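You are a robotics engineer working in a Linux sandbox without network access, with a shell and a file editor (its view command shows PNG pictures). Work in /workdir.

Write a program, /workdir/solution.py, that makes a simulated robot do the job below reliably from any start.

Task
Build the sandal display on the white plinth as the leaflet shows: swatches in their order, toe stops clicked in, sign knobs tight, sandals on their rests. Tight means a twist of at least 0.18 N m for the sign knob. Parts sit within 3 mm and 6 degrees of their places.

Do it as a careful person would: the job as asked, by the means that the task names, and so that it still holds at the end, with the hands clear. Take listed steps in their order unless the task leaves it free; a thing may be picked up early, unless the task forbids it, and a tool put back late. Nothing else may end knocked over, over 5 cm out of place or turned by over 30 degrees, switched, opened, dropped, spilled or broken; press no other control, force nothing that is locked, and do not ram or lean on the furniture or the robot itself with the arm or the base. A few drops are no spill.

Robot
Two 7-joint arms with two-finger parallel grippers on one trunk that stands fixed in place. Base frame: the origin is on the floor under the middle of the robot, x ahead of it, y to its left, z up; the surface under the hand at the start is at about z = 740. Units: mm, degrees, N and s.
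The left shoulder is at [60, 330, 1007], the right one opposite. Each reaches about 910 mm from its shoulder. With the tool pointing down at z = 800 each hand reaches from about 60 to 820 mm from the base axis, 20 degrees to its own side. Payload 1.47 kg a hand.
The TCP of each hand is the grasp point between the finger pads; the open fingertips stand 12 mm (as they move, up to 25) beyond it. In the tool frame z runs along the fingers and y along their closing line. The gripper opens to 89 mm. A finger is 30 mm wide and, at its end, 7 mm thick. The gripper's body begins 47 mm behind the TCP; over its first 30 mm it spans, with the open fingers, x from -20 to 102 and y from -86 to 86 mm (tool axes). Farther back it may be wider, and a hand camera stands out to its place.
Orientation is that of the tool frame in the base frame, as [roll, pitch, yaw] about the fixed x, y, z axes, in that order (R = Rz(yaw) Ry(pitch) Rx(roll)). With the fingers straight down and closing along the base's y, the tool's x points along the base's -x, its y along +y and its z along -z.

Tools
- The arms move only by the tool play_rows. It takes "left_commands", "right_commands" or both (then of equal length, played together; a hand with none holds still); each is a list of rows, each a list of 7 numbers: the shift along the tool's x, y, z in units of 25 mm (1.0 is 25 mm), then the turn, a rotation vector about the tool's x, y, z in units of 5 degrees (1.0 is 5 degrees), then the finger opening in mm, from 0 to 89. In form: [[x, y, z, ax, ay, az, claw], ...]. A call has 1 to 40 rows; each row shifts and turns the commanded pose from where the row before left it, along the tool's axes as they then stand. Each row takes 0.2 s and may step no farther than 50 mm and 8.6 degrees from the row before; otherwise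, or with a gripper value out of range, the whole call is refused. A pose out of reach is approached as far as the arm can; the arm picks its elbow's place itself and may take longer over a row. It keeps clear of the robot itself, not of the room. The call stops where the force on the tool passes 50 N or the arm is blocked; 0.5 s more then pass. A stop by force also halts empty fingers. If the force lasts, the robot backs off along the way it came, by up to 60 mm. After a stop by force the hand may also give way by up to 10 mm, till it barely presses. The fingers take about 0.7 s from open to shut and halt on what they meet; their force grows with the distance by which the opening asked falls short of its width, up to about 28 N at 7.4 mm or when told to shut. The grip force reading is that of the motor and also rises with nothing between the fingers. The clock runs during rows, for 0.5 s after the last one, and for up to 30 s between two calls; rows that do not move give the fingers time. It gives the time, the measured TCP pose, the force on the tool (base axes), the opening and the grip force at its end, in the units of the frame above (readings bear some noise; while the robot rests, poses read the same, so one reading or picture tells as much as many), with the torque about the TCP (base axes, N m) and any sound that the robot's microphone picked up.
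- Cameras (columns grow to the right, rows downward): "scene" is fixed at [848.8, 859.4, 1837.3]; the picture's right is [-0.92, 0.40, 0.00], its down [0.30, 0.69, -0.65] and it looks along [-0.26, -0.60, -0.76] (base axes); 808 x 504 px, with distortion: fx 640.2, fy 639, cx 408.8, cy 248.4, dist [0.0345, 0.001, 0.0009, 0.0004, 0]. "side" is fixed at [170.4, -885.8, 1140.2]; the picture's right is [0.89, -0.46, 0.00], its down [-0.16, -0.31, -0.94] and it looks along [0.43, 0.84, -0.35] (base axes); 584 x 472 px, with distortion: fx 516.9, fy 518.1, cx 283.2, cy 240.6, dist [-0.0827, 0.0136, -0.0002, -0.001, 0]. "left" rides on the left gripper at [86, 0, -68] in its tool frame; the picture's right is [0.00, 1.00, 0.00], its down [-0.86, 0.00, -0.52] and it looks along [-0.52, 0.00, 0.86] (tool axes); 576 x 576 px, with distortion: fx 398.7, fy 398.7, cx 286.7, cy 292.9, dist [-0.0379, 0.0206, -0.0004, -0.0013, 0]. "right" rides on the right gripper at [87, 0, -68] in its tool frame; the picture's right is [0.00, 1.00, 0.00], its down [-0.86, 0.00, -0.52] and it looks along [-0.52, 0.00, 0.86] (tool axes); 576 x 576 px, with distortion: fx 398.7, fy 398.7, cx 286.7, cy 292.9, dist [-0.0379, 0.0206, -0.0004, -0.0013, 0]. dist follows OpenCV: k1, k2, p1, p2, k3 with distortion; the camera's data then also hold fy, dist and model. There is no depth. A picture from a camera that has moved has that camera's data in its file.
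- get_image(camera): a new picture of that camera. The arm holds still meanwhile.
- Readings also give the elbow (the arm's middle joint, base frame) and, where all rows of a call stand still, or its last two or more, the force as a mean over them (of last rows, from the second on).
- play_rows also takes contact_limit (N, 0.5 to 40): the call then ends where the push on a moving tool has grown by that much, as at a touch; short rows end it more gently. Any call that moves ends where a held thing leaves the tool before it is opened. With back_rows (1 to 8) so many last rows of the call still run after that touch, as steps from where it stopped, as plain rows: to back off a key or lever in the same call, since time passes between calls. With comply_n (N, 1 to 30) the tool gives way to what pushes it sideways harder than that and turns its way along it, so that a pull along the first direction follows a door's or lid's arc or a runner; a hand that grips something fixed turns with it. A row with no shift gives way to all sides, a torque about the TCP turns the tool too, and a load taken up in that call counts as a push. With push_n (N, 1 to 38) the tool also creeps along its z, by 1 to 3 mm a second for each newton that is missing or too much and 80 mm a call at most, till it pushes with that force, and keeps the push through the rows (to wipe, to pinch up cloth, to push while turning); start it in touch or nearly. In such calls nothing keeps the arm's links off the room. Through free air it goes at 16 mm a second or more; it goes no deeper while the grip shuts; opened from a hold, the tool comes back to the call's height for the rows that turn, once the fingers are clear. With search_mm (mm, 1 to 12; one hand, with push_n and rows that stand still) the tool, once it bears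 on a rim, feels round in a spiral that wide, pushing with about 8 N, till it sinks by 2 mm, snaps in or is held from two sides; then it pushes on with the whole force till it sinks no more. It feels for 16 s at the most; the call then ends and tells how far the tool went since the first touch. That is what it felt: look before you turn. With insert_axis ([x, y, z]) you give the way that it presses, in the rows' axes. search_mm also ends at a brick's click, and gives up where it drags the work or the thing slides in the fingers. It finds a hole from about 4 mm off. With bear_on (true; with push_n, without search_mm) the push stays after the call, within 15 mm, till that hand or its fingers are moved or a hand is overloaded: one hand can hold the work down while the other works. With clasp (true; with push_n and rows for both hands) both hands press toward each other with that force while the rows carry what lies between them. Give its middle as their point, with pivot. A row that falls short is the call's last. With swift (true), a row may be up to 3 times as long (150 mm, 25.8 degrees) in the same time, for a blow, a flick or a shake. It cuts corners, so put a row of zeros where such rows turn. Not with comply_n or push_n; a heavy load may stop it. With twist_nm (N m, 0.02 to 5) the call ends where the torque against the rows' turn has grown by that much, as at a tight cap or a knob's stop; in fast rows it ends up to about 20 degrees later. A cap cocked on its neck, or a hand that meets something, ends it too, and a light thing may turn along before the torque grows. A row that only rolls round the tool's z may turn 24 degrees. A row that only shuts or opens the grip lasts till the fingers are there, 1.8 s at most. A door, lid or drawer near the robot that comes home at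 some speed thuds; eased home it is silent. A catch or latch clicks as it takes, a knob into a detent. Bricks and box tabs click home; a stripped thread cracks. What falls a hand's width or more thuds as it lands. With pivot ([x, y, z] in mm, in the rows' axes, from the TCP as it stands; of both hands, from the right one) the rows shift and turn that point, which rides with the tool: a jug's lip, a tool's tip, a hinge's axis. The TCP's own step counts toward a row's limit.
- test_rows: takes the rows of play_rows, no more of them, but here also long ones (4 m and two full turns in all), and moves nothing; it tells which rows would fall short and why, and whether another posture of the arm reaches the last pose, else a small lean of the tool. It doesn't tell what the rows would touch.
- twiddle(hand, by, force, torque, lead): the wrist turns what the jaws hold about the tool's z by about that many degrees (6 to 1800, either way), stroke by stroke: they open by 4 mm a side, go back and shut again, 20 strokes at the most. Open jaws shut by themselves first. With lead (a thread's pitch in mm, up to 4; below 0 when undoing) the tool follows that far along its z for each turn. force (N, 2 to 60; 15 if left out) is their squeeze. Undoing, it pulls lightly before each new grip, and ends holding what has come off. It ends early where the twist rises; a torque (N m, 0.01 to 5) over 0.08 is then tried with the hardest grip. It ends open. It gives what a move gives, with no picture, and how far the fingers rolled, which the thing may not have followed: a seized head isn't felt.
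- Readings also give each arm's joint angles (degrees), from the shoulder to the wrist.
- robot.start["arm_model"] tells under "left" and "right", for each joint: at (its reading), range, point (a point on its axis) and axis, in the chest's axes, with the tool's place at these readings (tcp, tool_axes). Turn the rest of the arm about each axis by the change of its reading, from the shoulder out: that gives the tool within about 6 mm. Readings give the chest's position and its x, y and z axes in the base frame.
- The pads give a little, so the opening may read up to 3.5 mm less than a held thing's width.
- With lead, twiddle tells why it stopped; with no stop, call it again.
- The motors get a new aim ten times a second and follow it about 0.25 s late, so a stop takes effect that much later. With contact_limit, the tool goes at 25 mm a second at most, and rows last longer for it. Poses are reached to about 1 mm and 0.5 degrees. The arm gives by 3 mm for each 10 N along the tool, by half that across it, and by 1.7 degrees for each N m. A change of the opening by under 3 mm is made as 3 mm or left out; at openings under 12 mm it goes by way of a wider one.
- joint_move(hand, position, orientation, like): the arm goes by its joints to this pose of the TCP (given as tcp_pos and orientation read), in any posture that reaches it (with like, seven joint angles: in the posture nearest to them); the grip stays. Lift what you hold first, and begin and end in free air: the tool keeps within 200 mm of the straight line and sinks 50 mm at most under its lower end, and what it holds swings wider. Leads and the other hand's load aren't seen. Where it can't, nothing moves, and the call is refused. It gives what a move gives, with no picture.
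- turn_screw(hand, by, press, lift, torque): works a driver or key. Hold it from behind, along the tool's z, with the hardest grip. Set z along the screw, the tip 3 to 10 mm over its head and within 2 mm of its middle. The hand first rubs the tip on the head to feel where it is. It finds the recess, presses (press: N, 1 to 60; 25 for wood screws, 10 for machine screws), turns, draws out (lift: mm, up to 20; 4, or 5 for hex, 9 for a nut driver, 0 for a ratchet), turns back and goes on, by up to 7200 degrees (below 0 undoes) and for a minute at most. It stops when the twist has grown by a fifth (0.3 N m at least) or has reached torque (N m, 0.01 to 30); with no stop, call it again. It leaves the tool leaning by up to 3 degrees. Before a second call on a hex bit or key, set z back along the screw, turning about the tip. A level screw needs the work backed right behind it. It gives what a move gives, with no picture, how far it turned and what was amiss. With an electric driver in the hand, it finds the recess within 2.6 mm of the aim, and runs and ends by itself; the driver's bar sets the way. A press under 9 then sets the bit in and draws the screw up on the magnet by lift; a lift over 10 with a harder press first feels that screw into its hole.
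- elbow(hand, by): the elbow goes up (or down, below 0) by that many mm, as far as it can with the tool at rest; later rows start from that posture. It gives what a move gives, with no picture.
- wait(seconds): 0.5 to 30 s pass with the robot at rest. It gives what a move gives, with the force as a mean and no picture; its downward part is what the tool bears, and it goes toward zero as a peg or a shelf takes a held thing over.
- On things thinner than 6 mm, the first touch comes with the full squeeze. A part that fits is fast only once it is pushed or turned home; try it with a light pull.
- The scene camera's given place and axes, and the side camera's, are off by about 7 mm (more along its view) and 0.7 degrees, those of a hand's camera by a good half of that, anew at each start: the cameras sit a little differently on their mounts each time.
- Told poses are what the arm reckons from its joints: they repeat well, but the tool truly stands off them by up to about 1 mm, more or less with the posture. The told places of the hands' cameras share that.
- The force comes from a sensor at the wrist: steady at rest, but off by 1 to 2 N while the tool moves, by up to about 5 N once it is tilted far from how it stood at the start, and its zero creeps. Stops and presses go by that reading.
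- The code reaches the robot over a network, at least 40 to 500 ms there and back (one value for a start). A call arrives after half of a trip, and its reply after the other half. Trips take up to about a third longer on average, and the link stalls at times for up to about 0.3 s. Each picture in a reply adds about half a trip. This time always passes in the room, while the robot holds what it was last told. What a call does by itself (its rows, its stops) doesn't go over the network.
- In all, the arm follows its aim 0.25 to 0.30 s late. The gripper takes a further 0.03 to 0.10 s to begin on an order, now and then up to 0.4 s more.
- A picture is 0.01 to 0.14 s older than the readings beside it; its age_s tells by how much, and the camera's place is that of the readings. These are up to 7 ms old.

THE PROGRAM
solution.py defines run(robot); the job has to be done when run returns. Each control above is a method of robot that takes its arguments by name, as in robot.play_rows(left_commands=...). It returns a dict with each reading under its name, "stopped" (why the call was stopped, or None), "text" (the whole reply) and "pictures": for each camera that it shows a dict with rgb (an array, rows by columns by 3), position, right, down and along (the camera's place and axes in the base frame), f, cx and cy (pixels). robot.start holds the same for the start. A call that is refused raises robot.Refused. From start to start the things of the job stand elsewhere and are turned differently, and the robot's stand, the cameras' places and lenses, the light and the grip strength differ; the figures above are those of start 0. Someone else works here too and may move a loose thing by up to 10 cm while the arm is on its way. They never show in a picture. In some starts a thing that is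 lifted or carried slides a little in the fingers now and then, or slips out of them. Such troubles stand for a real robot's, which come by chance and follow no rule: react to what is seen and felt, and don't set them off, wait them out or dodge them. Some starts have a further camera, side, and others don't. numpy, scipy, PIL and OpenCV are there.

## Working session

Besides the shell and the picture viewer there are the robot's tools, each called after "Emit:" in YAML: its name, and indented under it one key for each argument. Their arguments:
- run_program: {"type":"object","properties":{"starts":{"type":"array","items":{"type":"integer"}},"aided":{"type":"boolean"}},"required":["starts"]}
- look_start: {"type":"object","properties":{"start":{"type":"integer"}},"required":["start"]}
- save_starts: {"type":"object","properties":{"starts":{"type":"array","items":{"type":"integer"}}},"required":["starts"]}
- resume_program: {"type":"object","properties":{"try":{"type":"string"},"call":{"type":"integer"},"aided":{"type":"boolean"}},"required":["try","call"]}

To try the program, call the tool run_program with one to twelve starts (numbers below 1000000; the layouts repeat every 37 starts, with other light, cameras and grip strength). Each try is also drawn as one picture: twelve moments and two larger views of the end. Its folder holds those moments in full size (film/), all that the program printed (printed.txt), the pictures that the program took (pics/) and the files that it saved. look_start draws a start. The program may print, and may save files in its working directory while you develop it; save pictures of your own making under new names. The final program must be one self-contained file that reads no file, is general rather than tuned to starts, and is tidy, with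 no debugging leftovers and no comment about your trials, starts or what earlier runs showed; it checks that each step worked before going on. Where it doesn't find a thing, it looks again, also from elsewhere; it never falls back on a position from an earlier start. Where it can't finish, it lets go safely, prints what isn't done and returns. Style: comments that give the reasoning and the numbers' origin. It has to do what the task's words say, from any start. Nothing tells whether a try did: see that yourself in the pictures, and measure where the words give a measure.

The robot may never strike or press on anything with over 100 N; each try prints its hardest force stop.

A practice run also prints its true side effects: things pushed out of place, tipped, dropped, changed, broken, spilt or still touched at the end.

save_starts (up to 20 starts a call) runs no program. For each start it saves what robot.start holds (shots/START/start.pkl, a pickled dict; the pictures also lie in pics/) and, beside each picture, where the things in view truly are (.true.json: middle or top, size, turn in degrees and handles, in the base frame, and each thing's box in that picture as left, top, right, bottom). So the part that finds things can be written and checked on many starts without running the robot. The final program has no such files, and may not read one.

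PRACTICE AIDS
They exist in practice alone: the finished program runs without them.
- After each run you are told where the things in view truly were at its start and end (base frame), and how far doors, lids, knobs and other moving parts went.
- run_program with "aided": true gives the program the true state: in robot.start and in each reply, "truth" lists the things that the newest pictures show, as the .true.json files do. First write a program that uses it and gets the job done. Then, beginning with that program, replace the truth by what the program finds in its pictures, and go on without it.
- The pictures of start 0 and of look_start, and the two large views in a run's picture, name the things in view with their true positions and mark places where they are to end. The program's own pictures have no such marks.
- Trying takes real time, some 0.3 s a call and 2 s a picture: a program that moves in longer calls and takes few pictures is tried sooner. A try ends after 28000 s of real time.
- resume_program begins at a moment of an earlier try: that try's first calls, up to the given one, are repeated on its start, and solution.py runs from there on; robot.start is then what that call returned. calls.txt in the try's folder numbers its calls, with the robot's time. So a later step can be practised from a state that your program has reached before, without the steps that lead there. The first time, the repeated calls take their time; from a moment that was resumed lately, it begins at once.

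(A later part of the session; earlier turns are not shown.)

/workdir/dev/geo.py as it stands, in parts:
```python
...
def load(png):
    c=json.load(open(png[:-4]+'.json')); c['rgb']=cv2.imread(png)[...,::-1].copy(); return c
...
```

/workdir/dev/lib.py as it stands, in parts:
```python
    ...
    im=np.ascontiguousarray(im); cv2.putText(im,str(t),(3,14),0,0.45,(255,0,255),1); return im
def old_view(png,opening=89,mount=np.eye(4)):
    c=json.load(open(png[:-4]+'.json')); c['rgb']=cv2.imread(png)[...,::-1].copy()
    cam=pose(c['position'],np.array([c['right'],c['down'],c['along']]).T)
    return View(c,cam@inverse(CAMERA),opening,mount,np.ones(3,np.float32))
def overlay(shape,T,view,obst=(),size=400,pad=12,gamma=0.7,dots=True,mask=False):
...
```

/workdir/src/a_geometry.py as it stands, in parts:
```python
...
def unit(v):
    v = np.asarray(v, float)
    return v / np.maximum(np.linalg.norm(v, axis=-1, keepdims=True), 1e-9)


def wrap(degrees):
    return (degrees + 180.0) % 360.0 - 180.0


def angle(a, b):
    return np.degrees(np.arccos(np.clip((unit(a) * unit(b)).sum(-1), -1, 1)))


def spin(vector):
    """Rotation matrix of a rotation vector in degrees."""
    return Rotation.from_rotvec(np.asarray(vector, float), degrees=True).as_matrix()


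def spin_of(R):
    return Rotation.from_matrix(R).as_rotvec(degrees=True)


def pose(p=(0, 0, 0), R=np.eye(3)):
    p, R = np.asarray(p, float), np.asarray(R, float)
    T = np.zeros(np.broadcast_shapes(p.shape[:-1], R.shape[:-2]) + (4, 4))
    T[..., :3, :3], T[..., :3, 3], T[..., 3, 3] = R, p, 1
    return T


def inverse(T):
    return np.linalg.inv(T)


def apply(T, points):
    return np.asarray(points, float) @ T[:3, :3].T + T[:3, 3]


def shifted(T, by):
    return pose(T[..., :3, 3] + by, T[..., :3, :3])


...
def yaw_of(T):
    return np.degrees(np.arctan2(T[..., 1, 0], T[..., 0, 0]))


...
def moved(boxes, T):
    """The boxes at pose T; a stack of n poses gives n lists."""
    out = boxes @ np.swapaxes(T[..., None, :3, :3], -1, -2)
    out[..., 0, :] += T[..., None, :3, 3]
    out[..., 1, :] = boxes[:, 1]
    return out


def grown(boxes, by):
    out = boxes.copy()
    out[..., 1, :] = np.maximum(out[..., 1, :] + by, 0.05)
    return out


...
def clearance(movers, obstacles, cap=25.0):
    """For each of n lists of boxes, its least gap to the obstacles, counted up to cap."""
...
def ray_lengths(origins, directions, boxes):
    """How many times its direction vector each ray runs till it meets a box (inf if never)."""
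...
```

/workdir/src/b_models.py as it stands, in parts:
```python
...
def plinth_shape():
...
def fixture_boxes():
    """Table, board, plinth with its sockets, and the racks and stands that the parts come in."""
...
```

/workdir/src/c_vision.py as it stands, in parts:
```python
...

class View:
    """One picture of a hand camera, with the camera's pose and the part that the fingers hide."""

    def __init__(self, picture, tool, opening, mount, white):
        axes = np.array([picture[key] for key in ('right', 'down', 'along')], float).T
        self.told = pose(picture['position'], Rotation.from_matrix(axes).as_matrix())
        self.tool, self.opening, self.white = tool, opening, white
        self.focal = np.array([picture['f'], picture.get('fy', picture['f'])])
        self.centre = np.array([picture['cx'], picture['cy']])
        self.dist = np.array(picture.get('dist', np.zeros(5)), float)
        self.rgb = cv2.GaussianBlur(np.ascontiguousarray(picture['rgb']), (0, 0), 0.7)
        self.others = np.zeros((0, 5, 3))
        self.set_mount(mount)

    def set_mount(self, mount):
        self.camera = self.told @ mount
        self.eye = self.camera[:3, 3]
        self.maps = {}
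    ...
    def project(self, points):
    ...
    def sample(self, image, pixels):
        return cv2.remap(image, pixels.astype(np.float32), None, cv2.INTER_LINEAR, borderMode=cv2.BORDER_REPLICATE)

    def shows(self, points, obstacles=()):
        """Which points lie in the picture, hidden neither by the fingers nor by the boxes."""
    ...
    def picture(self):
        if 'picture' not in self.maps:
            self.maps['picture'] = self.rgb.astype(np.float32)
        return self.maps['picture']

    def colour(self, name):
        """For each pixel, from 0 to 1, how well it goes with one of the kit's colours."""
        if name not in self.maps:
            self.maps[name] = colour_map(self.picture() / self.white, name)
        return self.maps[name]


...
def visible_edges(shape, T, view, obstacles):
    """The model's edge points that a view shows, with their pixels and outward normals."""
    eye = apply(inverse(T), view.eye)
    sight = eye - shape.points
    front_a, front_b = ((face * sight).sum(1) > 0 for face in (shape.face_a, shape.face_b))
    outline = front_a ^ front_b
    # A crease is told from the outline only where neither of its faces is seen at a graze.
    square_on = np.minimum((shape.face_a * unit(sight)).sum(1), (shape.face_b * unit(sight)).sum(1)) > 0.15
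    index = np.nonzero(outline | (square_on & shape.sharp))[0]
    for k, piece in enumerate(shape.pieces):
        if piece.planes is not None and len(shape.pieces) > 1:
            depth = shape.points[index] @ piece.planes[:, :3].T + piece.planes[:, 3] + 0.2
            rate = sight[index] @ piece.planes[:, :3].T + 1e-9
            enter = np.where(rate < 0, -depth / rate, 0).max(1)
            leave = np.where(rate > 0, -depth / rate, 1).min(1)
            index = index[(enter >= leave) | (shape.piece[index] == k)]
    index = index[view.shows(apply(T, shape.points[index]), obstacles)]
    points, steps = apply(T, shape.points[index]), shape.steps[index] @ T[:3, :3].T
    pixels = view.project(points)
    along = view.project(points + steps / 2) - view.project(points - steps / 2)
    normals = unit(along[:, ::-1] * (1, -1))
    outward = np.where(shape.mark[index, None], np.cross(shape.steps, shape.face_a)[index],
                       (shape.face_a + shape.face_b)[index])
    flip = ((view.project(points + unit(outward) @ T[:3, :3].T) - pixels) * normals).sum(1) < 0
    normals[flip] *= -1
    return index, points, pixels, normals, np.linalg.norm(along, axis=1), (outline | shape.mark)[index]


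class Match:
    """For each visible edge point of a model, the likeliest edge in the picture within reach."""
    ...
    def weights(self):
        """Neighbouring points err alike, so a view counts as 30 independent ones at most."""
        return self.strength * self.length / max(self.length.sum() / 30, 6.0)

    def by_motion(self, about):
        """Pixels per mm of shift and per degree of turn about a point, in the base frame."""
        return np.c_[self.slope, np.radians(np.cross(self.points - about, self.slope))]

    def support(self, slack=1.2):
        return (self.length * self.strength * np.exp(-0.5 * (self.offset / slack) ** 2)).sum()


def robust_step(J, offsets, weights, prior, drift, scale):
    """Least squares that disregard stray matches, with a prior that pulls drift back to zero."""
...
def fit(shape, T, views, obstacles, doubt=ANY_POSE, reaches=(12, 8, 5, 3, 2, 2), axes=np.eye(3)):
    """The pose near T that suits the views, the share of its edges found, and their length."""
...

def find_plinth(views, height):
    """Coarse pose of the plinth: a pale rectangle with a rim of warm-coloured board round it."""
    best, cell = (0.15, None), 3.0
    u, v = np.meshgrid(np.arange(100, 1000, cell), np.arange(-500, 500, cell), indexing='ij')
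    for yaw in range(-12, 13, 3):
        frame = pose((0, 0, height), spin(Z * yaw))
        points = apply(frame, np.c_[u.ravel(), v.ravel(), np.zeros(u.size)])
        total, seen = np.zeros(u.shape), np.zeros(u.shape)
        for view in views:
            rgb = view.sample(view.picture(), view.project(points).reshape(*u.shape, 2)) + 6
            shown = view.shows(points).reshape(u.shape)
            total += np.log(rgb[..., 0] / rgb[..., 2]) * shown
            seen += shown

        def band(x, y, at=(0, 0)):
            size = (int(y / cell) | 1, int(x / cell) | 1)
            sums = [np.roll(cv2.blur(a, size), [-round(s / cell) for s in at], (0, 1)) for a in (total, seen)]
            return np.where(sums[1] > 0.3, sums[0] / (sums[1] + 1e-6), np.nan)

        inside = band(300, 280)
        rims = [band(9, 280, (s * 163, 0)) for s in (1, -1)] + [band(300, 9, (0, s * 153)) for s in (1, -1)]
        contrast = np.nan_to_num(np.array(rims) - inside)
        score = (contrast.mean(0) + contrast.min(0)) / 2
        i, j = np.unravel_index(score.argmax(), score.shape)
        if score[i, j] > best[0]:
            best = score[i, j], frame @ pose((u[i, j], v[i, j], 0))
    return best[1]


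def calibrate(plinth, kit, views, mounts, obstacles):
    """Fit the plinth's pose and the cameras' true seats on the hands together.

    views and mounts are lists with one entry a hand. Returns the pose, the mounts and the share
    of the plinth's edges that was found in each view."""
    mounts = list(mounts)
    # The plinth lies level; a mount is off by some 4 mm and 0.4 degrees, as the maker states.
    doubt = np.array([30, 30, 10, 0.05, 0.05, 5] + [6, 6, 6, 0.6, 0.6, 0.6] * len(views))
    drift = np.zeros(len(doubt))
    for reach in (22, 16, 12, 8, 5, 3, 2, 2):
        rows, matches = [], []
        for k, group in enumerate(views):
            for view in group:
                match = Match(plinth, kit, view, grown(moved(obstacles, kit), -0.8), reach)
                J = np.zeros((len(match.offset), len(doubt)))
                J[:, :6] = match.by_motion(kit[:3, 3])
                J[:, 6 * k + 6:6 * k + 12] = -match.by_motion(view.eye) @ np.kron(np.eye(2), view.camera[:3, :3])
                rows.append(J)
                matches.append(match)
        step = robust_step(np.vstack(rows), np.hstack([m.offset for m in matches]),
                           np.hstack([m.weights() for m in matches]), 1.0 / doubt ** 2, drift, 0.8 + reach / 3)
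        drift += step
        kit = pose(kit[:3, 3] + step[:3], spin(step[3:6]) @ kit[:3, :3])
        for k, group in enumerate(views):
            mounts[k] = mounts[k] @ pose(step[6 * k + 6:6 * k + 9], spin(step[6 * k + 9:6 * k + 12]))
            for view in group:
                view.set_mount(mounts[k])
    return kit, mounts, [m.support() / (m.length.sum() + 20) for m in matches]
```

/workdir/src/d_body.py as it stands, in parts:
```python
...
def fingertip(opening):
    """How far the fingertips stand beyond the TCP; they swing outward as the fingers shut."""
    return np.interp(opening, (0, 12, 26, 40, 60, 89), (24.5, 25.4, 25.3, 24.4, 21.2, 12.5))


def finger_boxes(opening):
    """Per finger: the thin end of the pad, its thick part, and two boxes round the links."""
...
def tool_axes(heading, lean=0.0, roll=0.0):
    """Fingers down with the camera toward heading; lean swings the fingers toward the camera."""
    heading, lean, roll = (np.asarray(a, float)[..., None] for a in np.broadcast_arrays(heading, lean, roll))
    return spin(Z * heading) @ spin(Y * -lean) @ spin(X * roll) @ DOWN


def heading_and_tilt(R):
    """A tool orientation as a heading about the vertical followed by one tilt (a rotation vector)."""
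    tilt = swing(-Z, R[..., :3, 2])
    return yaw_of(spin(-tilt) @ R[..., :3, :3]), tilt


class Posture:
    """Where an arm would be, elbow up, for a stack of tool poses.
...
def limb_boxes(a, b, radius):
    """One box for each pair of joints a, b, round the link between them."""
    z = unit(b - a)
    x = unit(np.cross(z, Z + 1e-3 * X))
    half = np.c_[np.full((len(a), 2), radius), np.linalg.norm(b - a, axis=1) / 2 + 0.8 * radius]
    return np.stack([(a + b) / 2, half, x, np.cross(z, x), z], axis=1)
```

View /workdir/v/a.png

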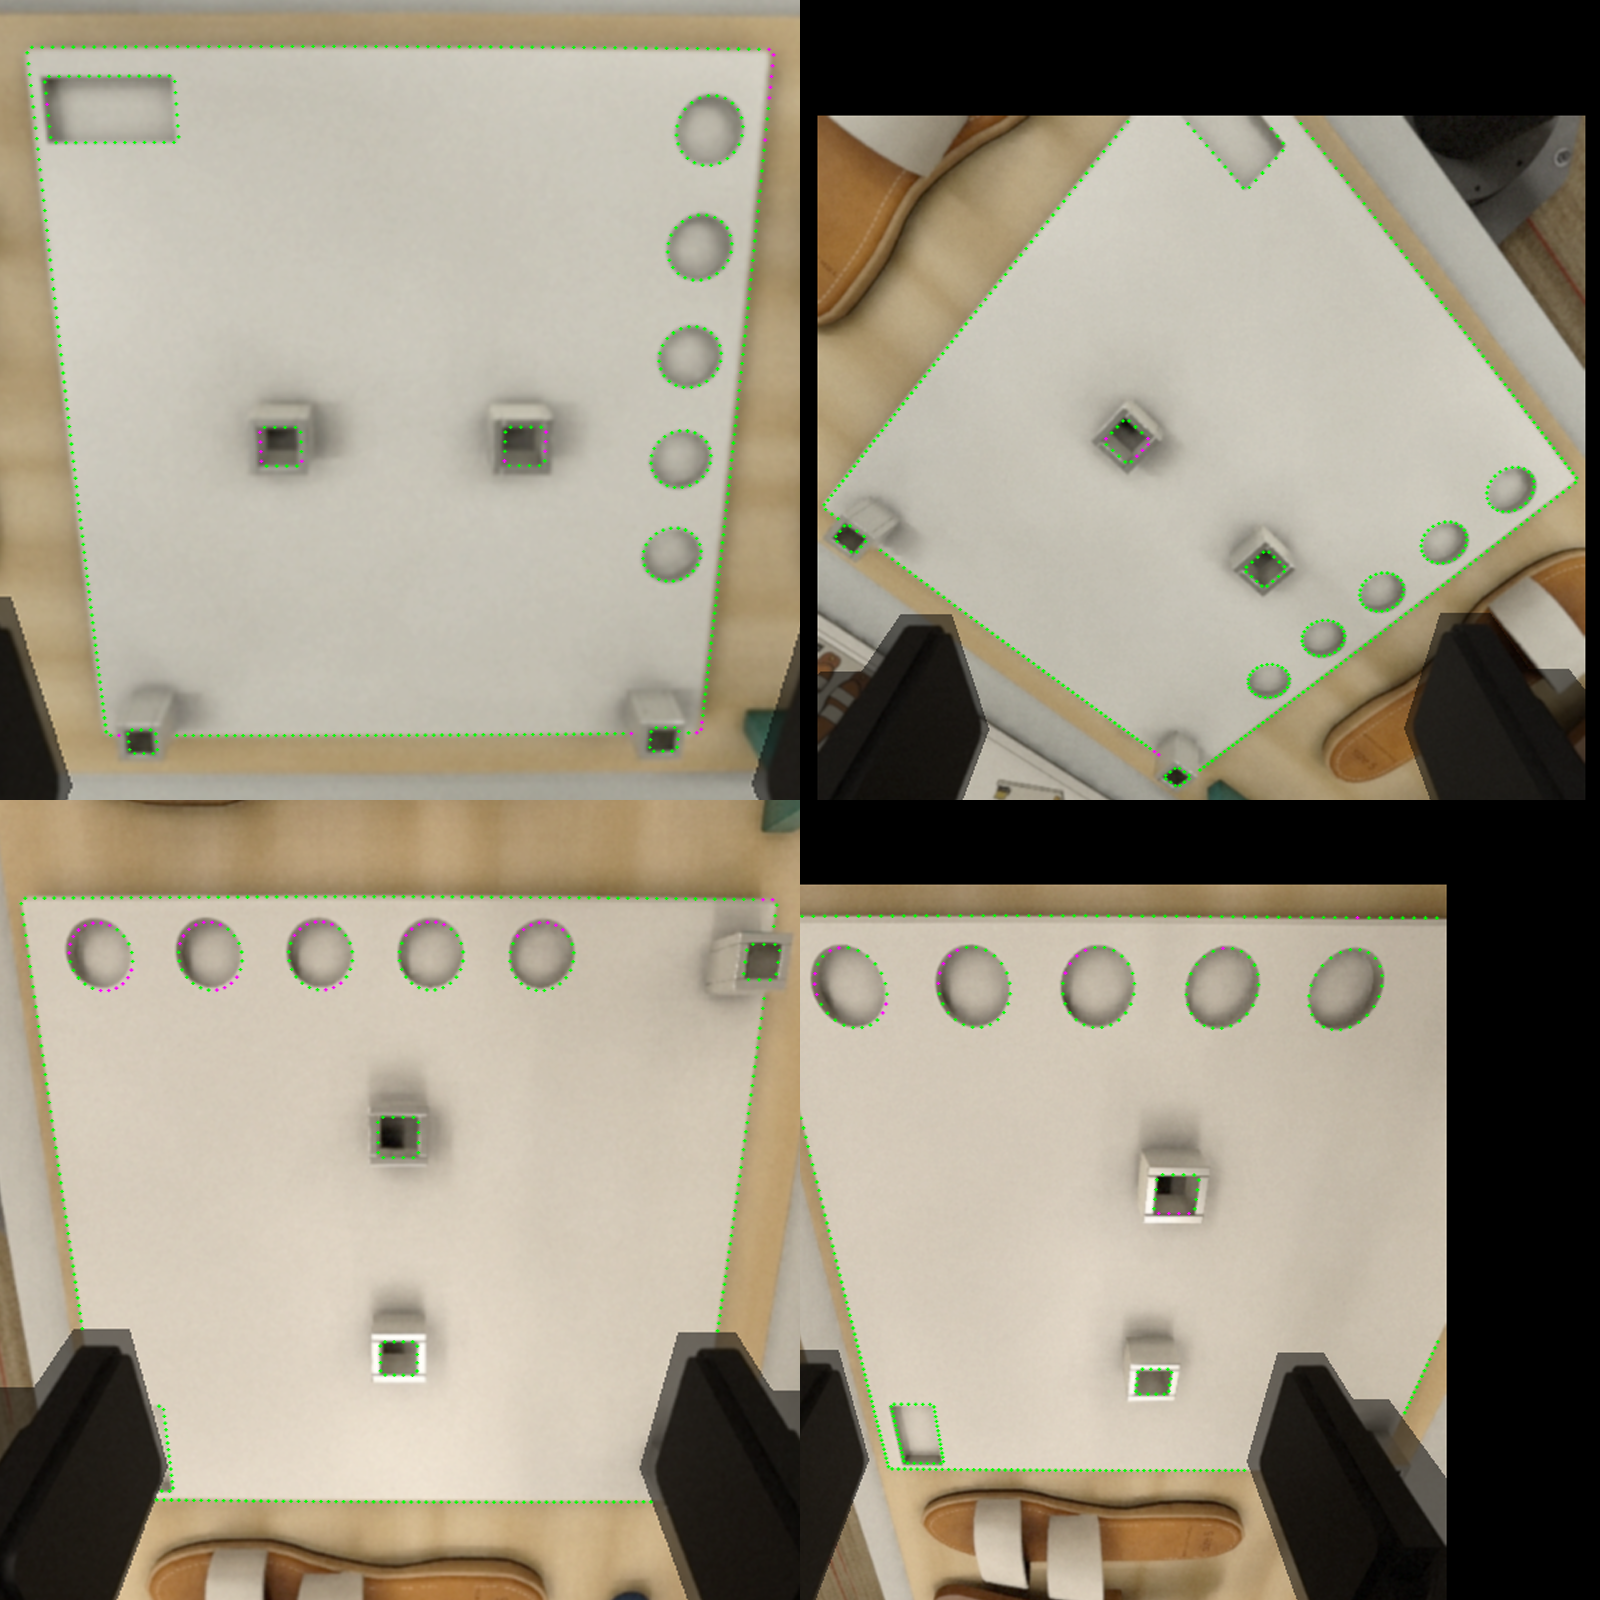

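```bash
cd /workdir; python - <<'E'
import re
p='src/c_vision.py'; s=open(p).read()
s=s.replace('''    def __init__(self, picture, tool, opening, mount, white):
        axes = np.array([picture[key] for key in ('right', 'down', 'along')], float).T
        self.told = pose(picture['position'], Rotation.from_matrix(axes).as_matrix())
        self.tool, self.opening, self.white = tool, opening, white
''','''    def __init__(self, picture, told_tool, opening, seat):
        axes = np.array([picture[key] for key in ('right', 'down', 'along')], float).T
        self.told = pose(picture['position'], Rotation.from_matrix(axes).as_matrix())
        self.told_tool, self.opening, self.seat = told_tool, opening, seat
''')
s=s.replace('''        self.set_mount(mount)

    def set_mount(self, mount):
        self.camera = self.told @ mount
''','''        self.update()

    def update(self):
        self.tool = shifted(self.told_tool, self.seat.offset)
        self.camera = shifted(self.told, self.seat.offset) @ self.seat.mount
''')
s=s.replace("self.picture() / self.white","self.picture() / self.seat.white")
s=s.replace('''class View:
''','''class Seat:
    """What is learnt about one hand: its arm's offset, its camera's true seat and colour cast."""

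    def __init__(self):
        self.offset, self.mount, self.white = np.zeros(3), np.eye(4), np.ones(3, np.float32)


class View:
''')
a=s.index('def calibrate(')
s=s[:a]+'''def calibrate(plinth, kit, views, obstacles, height_known):
    """Fit the plinth's pose and the seats of the cameras that took the views, all together.

    Returns the pose and, for each view, the share of the plinth's edges that was found."""
    seats = list({id(view.seat): view.seat for view in views}.values())
    # The plinth lies level. As stated, a camera's seat is off by some 4 mm and 0.4 degrees and
    # an arm by about 1 mm. Turning hands tell all of these apart, except for the height.
    free = 0.01 if height_known else 1.0
    doubt = np.array([30, 30, 10 * free, 0.05, 0.05, 5] + [6, 6, 6, 0.6, 0.6, 0.6, 1, 1, free] * len(seats))
    drift = np.zeros(len(doubt))
    for reach in (5, 3, 2, 2) if height_known else (22, 16, 12, 8, 5, 3, 2):
        matches = [Match(plinth, kit, view, grown(moved(obstacles, kit), -0.8), reach) for view in views]
        rows = []
        for view, match in zip(views, matches):
            J, at = np.zeros((len(match.offset), len(doubt))), 6 + 9 * seats.index(view.seat)
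            J[:, :6] = match.by_motion(kit[:3, 3])
            J[:, at:at + 6] = -match.by_motion(view.eye) @ np.kron(np.eye(2), view.camera[:3, :3])
            J[:, at + 6:at + 9] = -match.slope
            rows.append(J)
        step = robust_step(np.vstack(rows), np.hstack([m.offset for m in matches]),
                           np.hstack([m.weights() for m in matches]), 1.0 / doubt ** 2, drift, 0.8 + reach / 3)
        drift += step
        kit = pose(kit[:3, 3] + step[:3], spin(step[3:6]) @ kit[:3, :3])
        for seat, change in zip(seats, step[6:].reshape(-1, 9)):
            seat.mount = seat.mount @ pose(change[:3], spin(change[3:6]))
            seat.offset = seat.offset + change[6:]
        for view in views:
            view.update()
    return kit, [m.support() / (m.length.sum() + 20) for m in matches]


def white_of(views, kit):
    """A camera's colour cast, from the plinth's white top."""
    grid = np.mgrid[-100:101:10, -90:91:10, 0:1].reshape(3, -1).T
    points = apply(kit, grid)
    rgb = np.vstack([view.sample(view.picture(), view.project(points)[None])[0, view.shows(points)] for view in views])
    rgb = rgb[rgb.max(1) <= max(245, np.percentile(rgb.max(1), 20))]          # clipped pixels have no cast
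    return np.median(rgb / rgb[:, 1:2], axis=0).astype(np.float32)

'''
open(p,'w').write(s)
p='dev/lib.py'; s=open(p).read()
s=s.replace("def old_view(png,opening=89,mount=np.eye(4)):","def old_view(png,opening=89,seat=None):").replace("opening,mount,np.ones(3,np.float32))","opening,seat or Seat())")
open(p,'w').write(s)
E
cat > src/e_arm.py <<'E'
# ----------------------------------------------------------------------------------------------
# Moving. Ways are planned round the known things and put to test_rows before they are played.
# ----------------------------------------------------------------------------------------------

ROW_MM, ROW_DEGREES = 48.0, 8.3        # just under the 50 mm and 8.6 degrees that a row may take
WIDE_OPEN = 89.0


class Trouble(Exception):
    """A step did not go as planned; the caller may look again and retry."""


class Stance:
    """A tool pose as position, tilt and a heading that is not wrapped, so that it tells the way round."""

    def __init__(self, p, heading, tilt):
        self.p, self.heading, self.tilt = np.asarray(p, float), heading, tilt

    @staticmethod
    def near(T, heading):
        own, tilt = heading_and_tilt(T)
        return Stance(T[:3, 3], heading + wrap(own - heading), tilt)

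    def at(self, p):
        return Stance(p, self.heading, self.tilt)

    def turn_to(self, other):
        return np.hypot(other.heading - self.heading, np.linalg.norm(other.tilt - self.tilt))

    def seconds_to(self, other):
        return 0.2 * max(np.linalg.norm(other.p - self.p) / ROW_MM, self.turn_to(other) / ROW_DEGREES)

    def poses_to(self, other, mm, degrees):
        """The poses on the straight way there, at most so far apart, without this one."""
        count = int(np.ceil(max(np.linalg.norm(other.p - self.p) / mm, self.turn_to(other) / degrees, 1)))
        t = np.arange(1, count + 1)[:, None] / count
        headings = self.heading + t[:, 0] * (other.heading - self.heading)
        return pose(self.p + t * (other.p - self.p), spin(self.tilt + t * (other.tilt - self.tilt)) @ tool_axes(headings))


def rows_through(start, poses, opening):
    steps = inverse(np.concatenate([[start], poses[:-1]])) @ poses
    return np.c_[steps[:, :3, 3] / 25, spin_of(steps[:, :3, :3]) / 5, np.full(len(steps), opening)].tolist()


class Link:
    """The calls to the robot, and its latest readings."""

    def __init__(self, robot):
        self.robot, self.reading = robot, dict(robot.start)

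    def call(self, name, **arguments):
        try:
            reply = getattr(self.robot, name)(**arguments)
        except self.robot.Refused as refusal:
            raise Trouble(f'{name} was refused: {refusal}') from None
        self.reading.update(reply)
        return reply


class Arm:
    def __init__(self, link, name):
        self.link, self.name, self.side = link, name, 1 if name == 'left' else -1
        start = link.robot.start
        model = start['arm_model'][name]
        self.shoulder = np.array(start['chest position']) + np.array(model['point'][0]) @ np.array(start['chest axes'])
        self.roll_sign = -np.sign(np.dot(model['axis'][6], model['tool_axes'][2]))
        self.seat = Seat()
        self.opening = WIDE_OPEN
        self.load = np.zeros((0, 5, 3))        # the boxes of what it holds, in the tool frame

    def read(self, what):
        return np.array(self.link.reading[f'{self.name}_{what}'], float)

    def told(self):
        return pose(self.read('tcp_pos'), Rotation.from_euler('xyz', self.read('orientation'), degrees=True).as_matrix())

    def tool(self):
        return shifted(self.told(), self.seat.offset)

    def width(self):
        return float(self.read('gripper_width'))

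    def bearing(self, p):
        return np.degrees(np.arctan2(p[..., 1] - self.shoulder[1], p[..., 0] - self.shoulder[0]))

    def stance(self):
        """The last joint tells which way round the hand has come to its heading."""
        T = self.tool()
        return Stance.near(T, self.bearing(T[:3, 3]) + self.roll_sign * self.read('joint angles')[6])

    def stances(self, T):
        """The ways round to a pose: one, or two where the last joint comes near its ends."""
        roll, bearing = Posture(self.shoulder, T[None]).roll[0], self.bearing(T[:3, 3])
        rolls = [roll] + ([roll - 360 * np.sign(roll)] if abs(roll) > 165 else [])
        return [Stance.near(T, bearing + r) for r in rolls]

    def own_boxes(self):
        """The whole arm as it stands, for the other arm to keep clear of."""
        T, elbow = self.tool()[None], self.read('elbow')[None]
        limbs = [limb_boxes(self.shoulder[None], elbow, 70), limb_boxes(elbow, Posture(self.shoulder, T).wrist, 75)]
        return np.vstack([moved(self.hand_boxes(self.opening), T[0])] + limbs)

    def hand_boxes(self, opening, load=None):
        return np.vstack([HAND_BOXES, finger_boxes(opening), self.load if load is None else load])

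    def room(self, poses, hand, obstacles):
        """Clearance and strain of the arm with these hand boxes at each of the poses."""
        posture = Posture(self.shoulder, poses)
        boxes = np.concatenate([moved(hand, poses), posture.boxes()[:, None]], axis=1)
        return clearance(boxes, obstacles), posture.strain()

    def route(self, start, goal, hand, obstacles):
        """The lowest free way: out of the one place, across, and into the other. None if there is none.

        Low ways keep a drop harmless. Across, 14 mm of room allow for corners that the arm cuts."""
        def free(a, b, need):
            gaps, strain = self.room(a.poses_to(b, 15, 5), hand, obstacles)
            return gaps.min() >= need and np.isfinite(strain).all()

        def exits(end, height):
            rise = height - end.p[2]
            if rise < 1:
                return [end]
            here = end.poses_to(end, 1, 1)
            need = min(4.0, self.room(here, hand, obstacles)[0][0] - 0.5)
            inward = unit((self.shoulder - end.p) * (1, 1, 0))
            ways = [Z, here[0, :3, 2] / min(here[0, 2, 2], -0.4), Z + 0.6 * inward, Z + 1.5 * inward]
            tops = (end.at(end.p + rise * way) for way in ways)
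            return [top for top in tops if free(end, top, need)][:2]

        if free(start, goal, 14):
            return [start, goal]
        base = max(start.p[2], goal.p[2])
        for height in base + np.array([0, 20, 45, 75, 110, 150, 200, 260, 320]):
            for a in exits(start, height):
                for b in exits(goal, height):
                    if free(a, b, 14):
                        return [start, a, b, goal]
                    middle = (a.p + b.p) / 2
                    middle[:2] = self.shoulder[:2] + 420 * unit((middle - self.shoulder)[:2])
                    via = Stance(middle, (a.heading + b.heading) / 2, (a.tilt + b.tilt) / 2)
                    if free(a, via, 14) and free(via, b, 14):
                        return [start, a, via, b, goal]
        return None

    def reaches(self, way):
        """Whether the arm can follow these stances, the first of which is its present one."""
        for mm, degrees in ((150, 25), (300, 50)):
            poses = np.concatenate([a.poses_to(b, mm, degrees) for a, b in zip(way, way[1:])])
            if len(poses) <= 40:
                break
        try:
            reply = self.link.robot.test_rows(**{f'{self.name}_commands': rows_through(self.tool(), poses, self.opening)})
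        except self.link.robot.Refused:
            return False
        return 'fall short' not in reply['text']

    def play(self, rows, **options):
        for at in range(0, len(rows), 40):
            reply = self.link.call('play_rows', **{f'{self.name}_commands': rows[at:at + 40]}, **options)
            if reply['stopped']:
                break
        return reply

    def still(self, count=1):
        return [[0.0] * 6 + [float(self.opening)]] * count

    def follow(self, way):
        """Play a way. A still row at each corner lets the arm, which lags by 0.3 s, catch up."""
        rows, last = [], self.tool()
        for a, b in zip(way, way[1:]):
            if a.seconds_to(b) > 1e-4:
                poses = a.poses_to(b, ROW_MM, ROW_DEGREES)
                rows += rows_through(last, poses, self.opening) + self.still()
                last = poses[-1]
        reply = self.play(rows or self.still())
        if reply['stopped'] or np.linalg.norm(self.tool()[:3, 3] - way[-1].p) > 12:
            raise Trouble(f"the {self.name} arm did not get there: {reply['stopped'] or 'it fell short'}")

    def straight_to(self, T, mm=ROW_MM, **options):
        """A short straight move from the measured pose."""
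        here = self.stance()
        poses = here.poses_to(Stance.near(T, here.heading), mm, ROW_DEGREES * min(1.0, mm / 15))
        return self.play(rows_through(self.tool(), poses, self.opening) + self.still(), **options)

    def settle(self, T, within=0.4):
        """Take out what a move has missed; each landing scatters by some tenths of a millimetre."""
        for _ in range(3):
            miss = inverse(self.tool()) @ T
            if np.linalg.norm(miss[:3, 3]) < within and np.linalg.norm(spin_of(miss[:3, :3])) < within:
                return
            self.straight_to(T)

    def shift_rows(self, by, mm):
        count = max(1, int(np.ceil(np.linalg.norm(by) / mm)))
        return [[*(self.tool()[:3, :3].T @ by / count / 25).tolist(), 0.0, 0.0, 0.0, float(self.opening)]] * count

    def shift(self, by, mm=ROW_MM, **options):
        """Shift the commanded pose, in base axes."""
        return self.play(self.shift_rows(np.asarray(by, float), mm), **options)

    def grip(self, opening):
        self.opening = float(np.clip(opening, 0, WIDE_OPEN))
        return self.play(self.still(2))

    def view(self):
        reply = self.link.call('get_image', camera=self.name)
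        return View(reply['pictures'][self.name], self.told(), self.width(), self.seat)

E
cat > src/f_bench.py <<'E'
# ----------------------------------------------------------------------------------------------
# The bench: what is known to stand where, and how to look at it.
# ----------------------------------------------------------------------------------------------

TABLE_HEIGHT = 740.0                   # as the task states it


class Bench:
    def __init__(self, robot):
        self.link = Link(robot)
        self.arms = self.left, self.right = Arm(self.link, 'left'), Arm(self.link, 'right')
        self.plinth, self.fixtures = plinth_shape(), fixture_boxes()
        self.kit = None
        self.parts = []
        # Till they are seen, the leaflet may be anywhere behind the board, and the parts anywhere on it.
        self.leaflet = box((0, 250), (-280, 390), (-20, 330), pose((220, 0, -20), spin(Y * 30)))
        self.unseen = np.vstack([box((-220, 300), (-500, 500), (-40, 50)),
                                 box((-60, 100), (380, 440), (0, 195)), box((-60, 100), (-440, -380), (0, 195))])

    def other(self, arm):
        return self.right if arm is self.left else self.left

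    def things(self, without=()):
        """Boxes of all that stands on the table."""
        boxes = [moved(self.fixtures, self.kit)]
        boxes += [part.boxes() for part in self.parts if part.pose is not None and part not in without]
        return np.vstack(boxes)

    def obstacles(self, arm, without=()):
        if self.kit is None:
            return np.vstack([box((200, 1500), (-1500, 1500), (0, TABLE_HEIGHT + 230)), self.other(arm).own_boxes()])
        # Other people's things begin 80 mm beyond the board's right edge: low ones, then tall ones.
        zones = np.vstack([self.leaflet, self.unseen, box((-300, 600), (-700, -518), (-40, 5)),
                           box((-300, 600), (-1200, -680), (-40, 300))])
        return np.vstack([self.things(without), moved(zones, self.kit), grown(self.other(arm).own_boxes(), 15)])

    def way_to(self, arm, T, without=()):
        start, obstacles = arm.stance(), self.obstacles(arm, without)
        for goal in arm.stances(T):
            way = arm.route(start, goal, arm.hand_boxes(arm.opening), obstacles)
            if way and arm.reaches(way):
                return way
        return None

    def go(self, arm, T, without=()):
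        way = self.way_to(arm, T, without)
        if not way:
            raise Trouble(f'the {arm.name} arm finds no free way')
        arm.follow(way)

    def park(self, arm):
        """Out to its own side and high up, where the other arm has the whole plinth."""
        place = arm.shoulder + (250, arm.side * 260, 90)
        if np.linalg.norm(arm.tool()[:3, 3] - place) < 30:
            return
        here = arm.stance()
        roll = np.clip(here.heading - arm.bearing(here.p), -120, 120)
        for turn in (roll, 0, -roll):
            way = self.way_to(arm, pose(place, tool_axes(arm.bearing(place) + turn)))
            if way:
                return arm.follow(way)
        raise Trouble(f'the {arm.name} arm finds no way aside')

    def use(self, arm):
        self.park(self.other(arm))
        return arm

    def snap(self, arm):
        view = arm.view()
        view.others = self.other(arm).own_boxes()
        return view

    def look(self, arm, points, distance, prefer=None, without=(), leans=(-20, 0, 20, 40)):
        """A picture of some points from about that distance.

        prefer(sight, tools) gives further costs, in seconds, for the lines of sight on offer."""
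        points = np.atleast_2d(points)
        middle = (points.min(0) + points.max(0)) / 2
        rolls, leans, scales = np.reshape(np.meshgrid(np.arange(-165, 166, 22), leans, (1, 1.25, 1.6)), (3, -1))
        axes = tool_axes(arm.bearing(middle) + rolls, leans)
        sight = axes @ CAMERA[:3, 2]
        tools = pose(middle - sight * (distance * scales)[:, None] - axes @ CAMERA[:3, 3], axes)
        gaps, strain = arm.room(tools, arm.hand_boxes(arm.opening), self.obstacles(arm))
        cost = 4 * strain + 8 * (scales - 1) + np.where(gaps < 16, np.inf, 0)
        cost += prefer(sight, tools) if prefer else 0
        here, things = arm.stance(), grown(self.things(without), -1) if self.kit is not None else ()
        for k in np.nonzero(np.isfinite(cost))[0]:
            eye = apply(tools[k], CAMERA[:3, 3])
            cost[k] += 25 * np.mean(ray_lengths(eye, points - eye, things) < 1)
            cost[k] += 0.6 * here.seconds_to(Stance.near(tools[k], arm.bearing(middle) + rolls[k]))
        for k in np.argsort(cost)[:12]:
            way = np.isfinite(cost[k]) and self.way_to(arm, tools[k])
            if way:
                arm.follow(way)
                return self.snap(arm)
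        raise Trouble(f'the {arm.name} arm finds no place to look from')

    def find_kit(self):
        """Find the plinth, and learn from it how the hands' cameras truly sit."""
        height = TABLE_HEIGHT - TABLE_Z
        first = [View(self.link.robot.start['pictures'][arm.name], arm.told(), arm.width(), arm.seat)
                 for arm in self.arms]
        kit = find_plinth(first, height)
        for arm, x in ((self.left, 500), (self.right, 500), (self.left, 650), (self.right, 400)):
            if kit is None:
                first.append(self.look(self.use(arm), (x, 60 * arm.side, height), 480, leans=(10, 25, 40)))
                kit = find_plinth(first, height)
        if kit is None:
            raise Trouble('the plinth was not found')
        self.kit, views, touches = kit, [], []
        for arm in self.arms:
            self.use(arm)
            rolls = np.array([-140, -70, 0, 70, 140])
            if arm.stance().heading > arm.bearing(kit[:3, 3]):
                rolls = rolls[::-1]
            own = []
            for roll, lean in zip(rolls, (10, 45, -5, 40, 15)):
                wanted = tool_axes(arm.bearing(kit[:3, 3]) + roll, lean)
                own.append(self.look(arm, kit[:3, 3], 330, leans=(-5, 10, 25, 45), prefer=lambda sight, tools: (
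                    np.linalg.norm(spin_of(wanted.T @ tools[:, :3, :3]), axis=1))))
            arm.seat.white = white_of(own, self.kit)
            self.kit, found = calibrate(self.plinth, self.kit, own, self.fixtures, False)
            if np.median(found) < 0.4:
                raise Trouble(f'the {arm.name} camera does not show the plinth well enough')
            views += own
            touches.append(self.touch_plinth(arm))
            self.survey(arm)
        self.kit[2, 3] = np.mean(touches)
        for arm, touch in zip(self.arms, touches):
            rise = self.kit[2, 3] - touch - arm.seat.offset[2]
            arm.seat.offset = arm.seat.offset + Z * rise
        for view in views:
            view.update()
        self.kit, found = calibrate(self.plinth, self.kit, views, self.fixtures, True)
        print('kit', self.kit[:3, 3].round(1), spin_of(self.kit[:3, :3]).round(2), np.round(found, 2), touches)
        for arm in self.arms:
            print(arm.seat.offset.round(2), arm.seat.mount[:3, 3].round(2), spin_of(arm.seat.mount[:3, :3]).round(2), arm.seat.white)
        self.views += views

    def touch_plinth(self, arm):
        """The height of the plinth's top as this arm reckons it, by a light touch of the fingertips."""
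        spot, opening = apply(self.kit, (-70, 0, 0)), 40
        here = arm.stance()
        heading = arm.bearing(spot) + np.clip(here.heading - arm.bearing(here.p), -120, 120)
        self.go(arm, pose(spot + Z * 110, tool_axes(heading)))
        arm.opening = opening
        arm.straight_to(pose(spot + Z * (fingertip(opening) + 10), tool_axes(heading)))
        before = arm.read('contact_force')[2]
        if not arm.shift(Z * -22, mm=1.5, contact_limit=3)['stopped']:
            raise Trouble('the plinth is not where it was seen')
        print('touch', arm.told()[2, 3], arm.read('contact_force'), before, arm.width(), self.kit[2, 3])
        height = arm.told()[2, 3] - fingertip(arm.width())
        arm.shift(Z * 100)
        arm.grip(WIDE_OPEN)
        return height

    def survey(self, arm):
        for x, back in ((-70, (-0.3, 0.0)), (40, (0.0, -0.45)), (150, (0.15, 0.1))):
            wanted = unit((-back[0], -back[1] * arm.side, -1))
            self.views.append(self.look(arm, apply(self.kit, (x, 330 * arm.side, BOARD_Z)), 400,
                                        leans=(0, 15, 30, 45), prefer=lambda sight, tools: 0.4 * angle(sight, wanted)))

E
cat > dev/run_survey.py <<'E'
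import pickle
def run(robot):
    t0=time.process_time()
    b=Bench(robot); b.views=[]
    snap=b.snap
    def snap2(arm):
        v=snap(arm); v.truth=b.link.reading.get('truth'); v.hand=arm.name
        P=Posture(arm.shoulder,arm.tool()[None])
        print(arm.name,'t',b.link.reading['t'],'p',arm.tool()[:3,3].round(),'roll %.0f J7 %.0f bend %.0f J6 %.0f'%(P.roll[0],arm.roll_sign*arm.read('joint angles')[6],P.bend[0],arm.read('joint angles')[5]),'elbow err',(arm.read('elbow')-P.elbow[0]).round())
        return v
    b.snap=snap2
    try:
        b.find_kit()
        arm=b.right
        T={}
        for v in b.views:
            for t in v.truth or []: T[(t['name'],tuple(t['centre']))]=t
        b.unseen=b.unseen[1:]; b.unseen=np.vstack([b.unseen,box((-220,220),(-440,440),(-40,40))])
        for t in T.values():
            if 'swatch' in t['name'] and (t['tilt']>5 or 'black' in t['name']) or 'holder' in t['name']:
                v=b.look(arm,t['centre'],190,prefer=lambda s,T:0.1*angle(s,-Z)); v.target=t['name']; b.views.append(v); s0=v.camera[:3,2]
                v=b.look(arm,t['centre'],190,prefer=lambda s,T:0.3*np.abs(angle(s,s0)-45)); v.target=t['name']; b.views.append(v)
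    except Trouble as e: print('TROUBLE',e)
    out=[]
    for v in b.views:
        d=dict(v.__dict__); d['seat']=dict(v.seat.__dict__); d.pop('maps'); d.pop('open'); out.append(d)
    pickle.dump(dict(kit=b.kit,views=out),open('data.pkl','wb'))
    print('cpu',time.process_time()-t0,'t',b.link.reading['t'])
E
cat > /tmp/a.py <<'E'
exec(open('/workdir/dev/lib.py').read())
for s in range(40):
    st=pickle.load(open(f'shots/{s}/start.pkl','rb'))
    class R: start=st
    b=Bench(R)
    first=[View(st['pictures'][a.name],a.told(),a.width(),a.seat) for a in b.arms]
    k=find_plinth(first,765)
    p=[x for x in json.load(open(f'shots/{s}/pics/000_scene.true.json'))['things'] if x['name']=='short post'][0]['centre']
    print(s,None if k is None else (k[:2,3]-[p[0]-20,p[1]-410],round(yaw_of(k))),[(a.tool()[:3,3].round().tolist(),round(a.stance().heading)) for a in b.arms])
E
python /tmp/a.py
```

```text
0 (array([-1., -3.]), 0) [([434.0, 161.0, 1022.0], -180), ([432.0, -168.0, 1064.0], 180)]
1 (array([2., 2.]), 0) [([453.0, 96.0, 1006.0], -180), ([464.0, -258.0, 994.0], 180)]
2 (array([288., 442.]), 0) [([422.0, 189.0, 1005.0], -180), ([432.0, -164.0, 1013.0], 180)]
3 (array([-2., -3.]), 0) [([418.0, 199.0, 1040.0], -180), ([415.0, -204.0, 1017.0], 180)]
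4 (array([ 1., -1.]), 0) [([442.0, 300.0, 1052.0], -180), ([432.0, -167.0, 1017.0], 180)]
5 (array([ 3., -5.]), 0) [([412.0, 210.0, 1054.0], -180), ([380.0, -94.0, 1071.0], 180)]
6 (array([-6., -3.]), 0) [([433.0, 165.0, 1070.0], -180), ([503.0, -276.0, 992.0], 180)]
7 (array([-1.85,  2.26]), -3) [([574.0, 274.0, 999.0], -180), ([359.0, -156.0, 1096.0], 180)]
8 (array([-2., -1.]), 0) [([369.0, 280.0, 1098.0], -180), ([442.0, -139.0, 1045.0], 180)]
9 (array([ 5., -1.]), 0) [([409.0, 216.0, 1091.0], -180), ([380.0, -96.0, 1085.0], 180)]
10 (array([-3., -2.]), 0) [([414.0, 207.0, 1085.0], -180), ([376.0, -110.0, 1068.0], 180)]
11 (array([-2.15, -3.05]), 3) [([382.0, 85.0, 1068.0], -180), ([467.0, -287.0, 991.0], 180)]
12 (array([6., 0.]), 0) [([383.0, 79.0, 1098.0], -180), ([391.0, -247.0, 1098.0], 180)]
13 (array([ -80.7 , -501.47]), 6) [([558.0, 327.0, 989.0], -180), ([377.0, -575.0, 1081.0], -180)]
14 (array([-4., -4.]), 0) [([389.0, 252.0, 1048.0], -180), ([366.0, -138.0, 1083.0], 180)]
15 (array([-1., -1.]), 0) [([432.0, 168.0, 1024.0], -180), ([421.0, -192.0, 1074.0], 180)]
16 (array([-3., -2.]), 0) [([417.0, 201.0, 1029.0], -180), ([420.0, -195.0, 1031.0], 180)]
17 (array([0., 2.]), 0) [([435.0, 158.0, 1024.0], -180), ([447.0, -235.0, 1007.0], 180)]
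18 (array([327.83, 350.72]), -9) [([431.0, 168.0, 1038.0], -180), ([410.0, -215.0, 1045.0], 180)]
19 (array([0., 1.]), 0) [([383.0, 80.0, 1054.0], -180), ([404.0, -226.0, 1096.0], 180)]
20 (array([-1., -4.]), 0) [([437.0, 153.0, 1045.0], -180), ([445.0, -279.0, 1005.0], 180)]
21 (array([ 1., -2.]), 0) [([414.0, 207.0, 1082.0], -180), ([442.0, -136.0, 1045.0], 180)]
22 (array([ 3., -4.]), 0) [([388.0, 252.0, 1060.0], -180), ([432.0, -166.0, 1039.0], 180)]
23 (array([ 3., -2.]), 0) [([390.0, 40.0, 1049.0], -180), ([384.0, -258.0, 1082.0], 180)]
24 (array([-4.,  3.]), 0) [([363.0, 146.0, 1086.0], -180), ([400.0, -233.0, 1080.0], 180)]
25 (array([ 2., -1.]), 0) [([506.0, 354.0, 1050.0], 180), ([388.0, -49.0, 1059.0], 180)]
26 (array([-6., -2.]), 0) [([418.0, 200.0, 1059.0], -180), ([377.0, -103.0, 1095.0], 180)]
27 (array([-5., -2.]), 0) [([357.0, 162.0, 1095.0], -180), ([433.0, -164.0, 1020.0], 180)]
28 (array([ 2., -4.]), 0) [([438.0, 148.0, 1028.0], -180), ([384.0, -259.0, 1098.0], 180)]
29 (array([ 2., -1.]), 0) [([438.0, 150.0, 1048.0], -180), ([406.0, -223.0, 1063.0], 180)]
30 (array([0., 1.]), 0) [([436.0, 155.0, 1031.0], -180), ([448.0, -670.0, 1016.0], -180)]
31 (array([-1., -5.]), 0) [([375.0, 112.0, 1083.0], -180), ([395.0, -242.0, 1098.0], 180)]
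32 (array([ -74.92, -572.94]), -3) [([572.0, 311.0, 1013.0], -180), ([450.0, -668.0, 1038.0], -180)]
33 (array([-3., -4.]), 0) [([386.0, 68.0, 1057.0], -180), ([410.0, -348.0, 1040.0], -180)]
34 (array([-4.,  0.]), 0) [([436.0, 155.0, 1066.0], -180), ([421.0, -194.0, 1084.0], 180)]
35 (array([-3.,  2.]), 0) [([442.0, 137.0, 1058.0], -180), ([461.0, -274.0, 1006.0], 180)]
36 (array([301.55, 287.99]), -12) [([459.0, 52.0, 1001.0], -180), ([297.0, -653.0, 1035.0], -180)]
37 (array([-1.,  0.]), 0) [([434.0, 161.0, 1017.0], -180), ([471.0, -252.0, 1020.0], 180)]
38 (array([-4., -4.]), 0) [([447.0, 122.0, 1032.0], -180), ([493.0, -414.0, 1015.0], -180)]
39 (array([ 9., -2.]), 0) [([413.0, 210.0, 1096.0], -180), ([435.0, -159.0, 1014.0], 180)]
```

```bash
cd /workdir; python - <<'E'
p='src/c_vision.py'; s=open(p).read()
s=s.replace('''def find_plinth(views, height):
    """Coarse pose of the plinth: a pale rectangle with a rim of warm-coloured board round it."""
    best, cell = (0.15, None), 3.0''','''def find_plinth(plinth, views, height):
    """Coarse pose of the plinth: a pale rectangle with a rim of warm-coloured board round it.

    Floor and table can pass for that, so the wells and sockets must be seen in it as well."""
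    guesses, cell = [], 3.0''')
s=s.replace('''        i, j = np.unravel_index(score.argmax(), score.shape)
        if score[i, j] > best[0]:
            best = score[i, j], frame @ pose((u[i, j], v[i, j], 0))
    return best[1]
''','''        for _ in range(3):
            i, j = np.unravel_index(score.argmax(), score.shape)
            guesses.append((score[i, j], frame @ pose((u[i, j], v[i, j], 0))))
            score[np.hypot(u - u[i, j], v - v[i, j]) < 60] = 0
    tried = []
    for _, guess in sorted(guesses, key=lambda entry: -entry[0]):
        if len(tried) < 5 and all(np.linalg.norm((guess - T)[:3, 3]) > 40 for T in tried):
            tried.append(guess)
            for view in views:
                T = fit(plinth, guess, [view], (), (20, 20, 10, 1, 1, 5), (20, 12, 8, 5, 3, 2))[0]
                match = Match(plinth, T, view, (), 2)
                holes = plinth.hole[match.index]
                if match.support(only=holes) > max(150, 0.35 * match.length[holes].sum()):
                    return pose((*T[:2, 3], height), spin(Z * yaw_of(T)))
    return None
''')
s=s.replace('''    def support(self, slack=1.2):
        return (self.length * self.strength * np.exp(-0.5 * (self.offset / slack) ** 2)).sum()
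''','''    def support(self, only=slice(None)):
        """The length, in pixels, of the model's edges that the picture bears out."""
        return (self.length * self.strength * np.exp(-0.5 * (self.offset / 1.2) ** 2))[only].sum()
''')
s=s.replace('''    index = index[view.shows(apply(T, shape.points[index]), obstacles)]''','''    index = index[view.shows(apply(T, shape.points[index]), obstacles)]''')
open(p,'w').write(s)
p='src/f_bench.py'; s=open(p).read()
s=s.replace("find_plinth(first, height)\n        for","find_plinth(self.plinth, first, height)\n        for").replace("kit = find_plinth(first, height)","kit = find_plinth(self.plinth, first[::-1], height)")
open(p,'w').write(s)
E
cat > /tmp/a.py <<'E'
exec(open('/workdir/dev/lib.py').read())
for s in range(40):
    st=pickle.load(open(f'shots/{s}/start.pkl','rb'))
    class R: start=st
    b=Bench(R)
    first=[View(st['pictures'][a.name],a.told(),a.width(),a.seat) for a in b.arms]
    k=find_plinth(b.plinth,first,765)
    p=[x for x in json.load(open(f'shots/{s}/pics/000_scene.true.json'))['things'] if x['name']=='short post'][0]['centre']
    print(s,None if k is None else (k[:2,3]-[p[0]-20,p[1]-410],round(yaw_of(k))),end='; ')
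E
python /tmp/a.py
cat > mk.sh <<'E'
#!/bin/bash
# mk.sh [extra dev file]: build solution.py
cd /workdir; cat src/[a-y]_*.py ${1:-src/z_run.py} > solution.py; python -m py_compile solution.py && wc -l solution.py
E
chmod +x mk.sh; ./mk.sh dev/run_survey.py
```

```text
0 (array([-3.11, -3.32]), 0); 1 (array([1.14, 7.92]), 0); 2 None; 3 (array([ 3.88, -3.11]), 0); 4 (array([2.44, 0.75]), 0); 5 (array([ 5.01, -3.78]), 0); 6 (array([4.91, 0.73]), 0); 7 (array([-5.16, -5.  ]), -1); 8 (array([ 3.96, -0.02]), 0); 9 (array([6.4 , 0.15]), 0); 10 (array([ 1.91, -4.02]), 0); 11 (array([ 6.64, -4.76]), 0); 12 (array([7.78, 2.58]), -1); 13 None; 14 (array([ 3.03, -4.56]), -1); 15 (array([3.62, 0.63]), 0); 16 (array([-1.28,  1.08]), 0); 17 (array([ 6.68, -3.56]), 0); 18 (array([ 3.02, -0.8 ]), 0); 19 (array([11.84,  0.5 ]), 0); 20 (array([-1.11, -5.93]), -1); 21 (array([ 4.13, -2.9 ]), 0); 22 (array([-1.4, -2.6]), 0); 23 None; 24 (array([3.27, 6.03]), 0); 25 (array([1.94, 2.41]), 0); 26 (array([-2.64,  1.76]), 0); 27 (array([-4.07,  2.26]), 0); 28 (array([ 2.22, -3.41]), 0); 29 (array([ 2.35, -8.14]), 0); 30 (array([6.27, 2.8 ]), 0); 31 (array([-2.73, -5.7 ]), 0); 32 None; 33 (array([-3.78, -2.08]), 0); 34 (array([-7.23,  2.44]), 0); 35 (array([2.58, 0.48]), 0); 36 None; 37 (array([1.46, 0.87]), 0); 38 (array([-3.9, -3.1]), 0); 39 (array([ 9.21, -0.05]), 0); 1131 solution.py
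```

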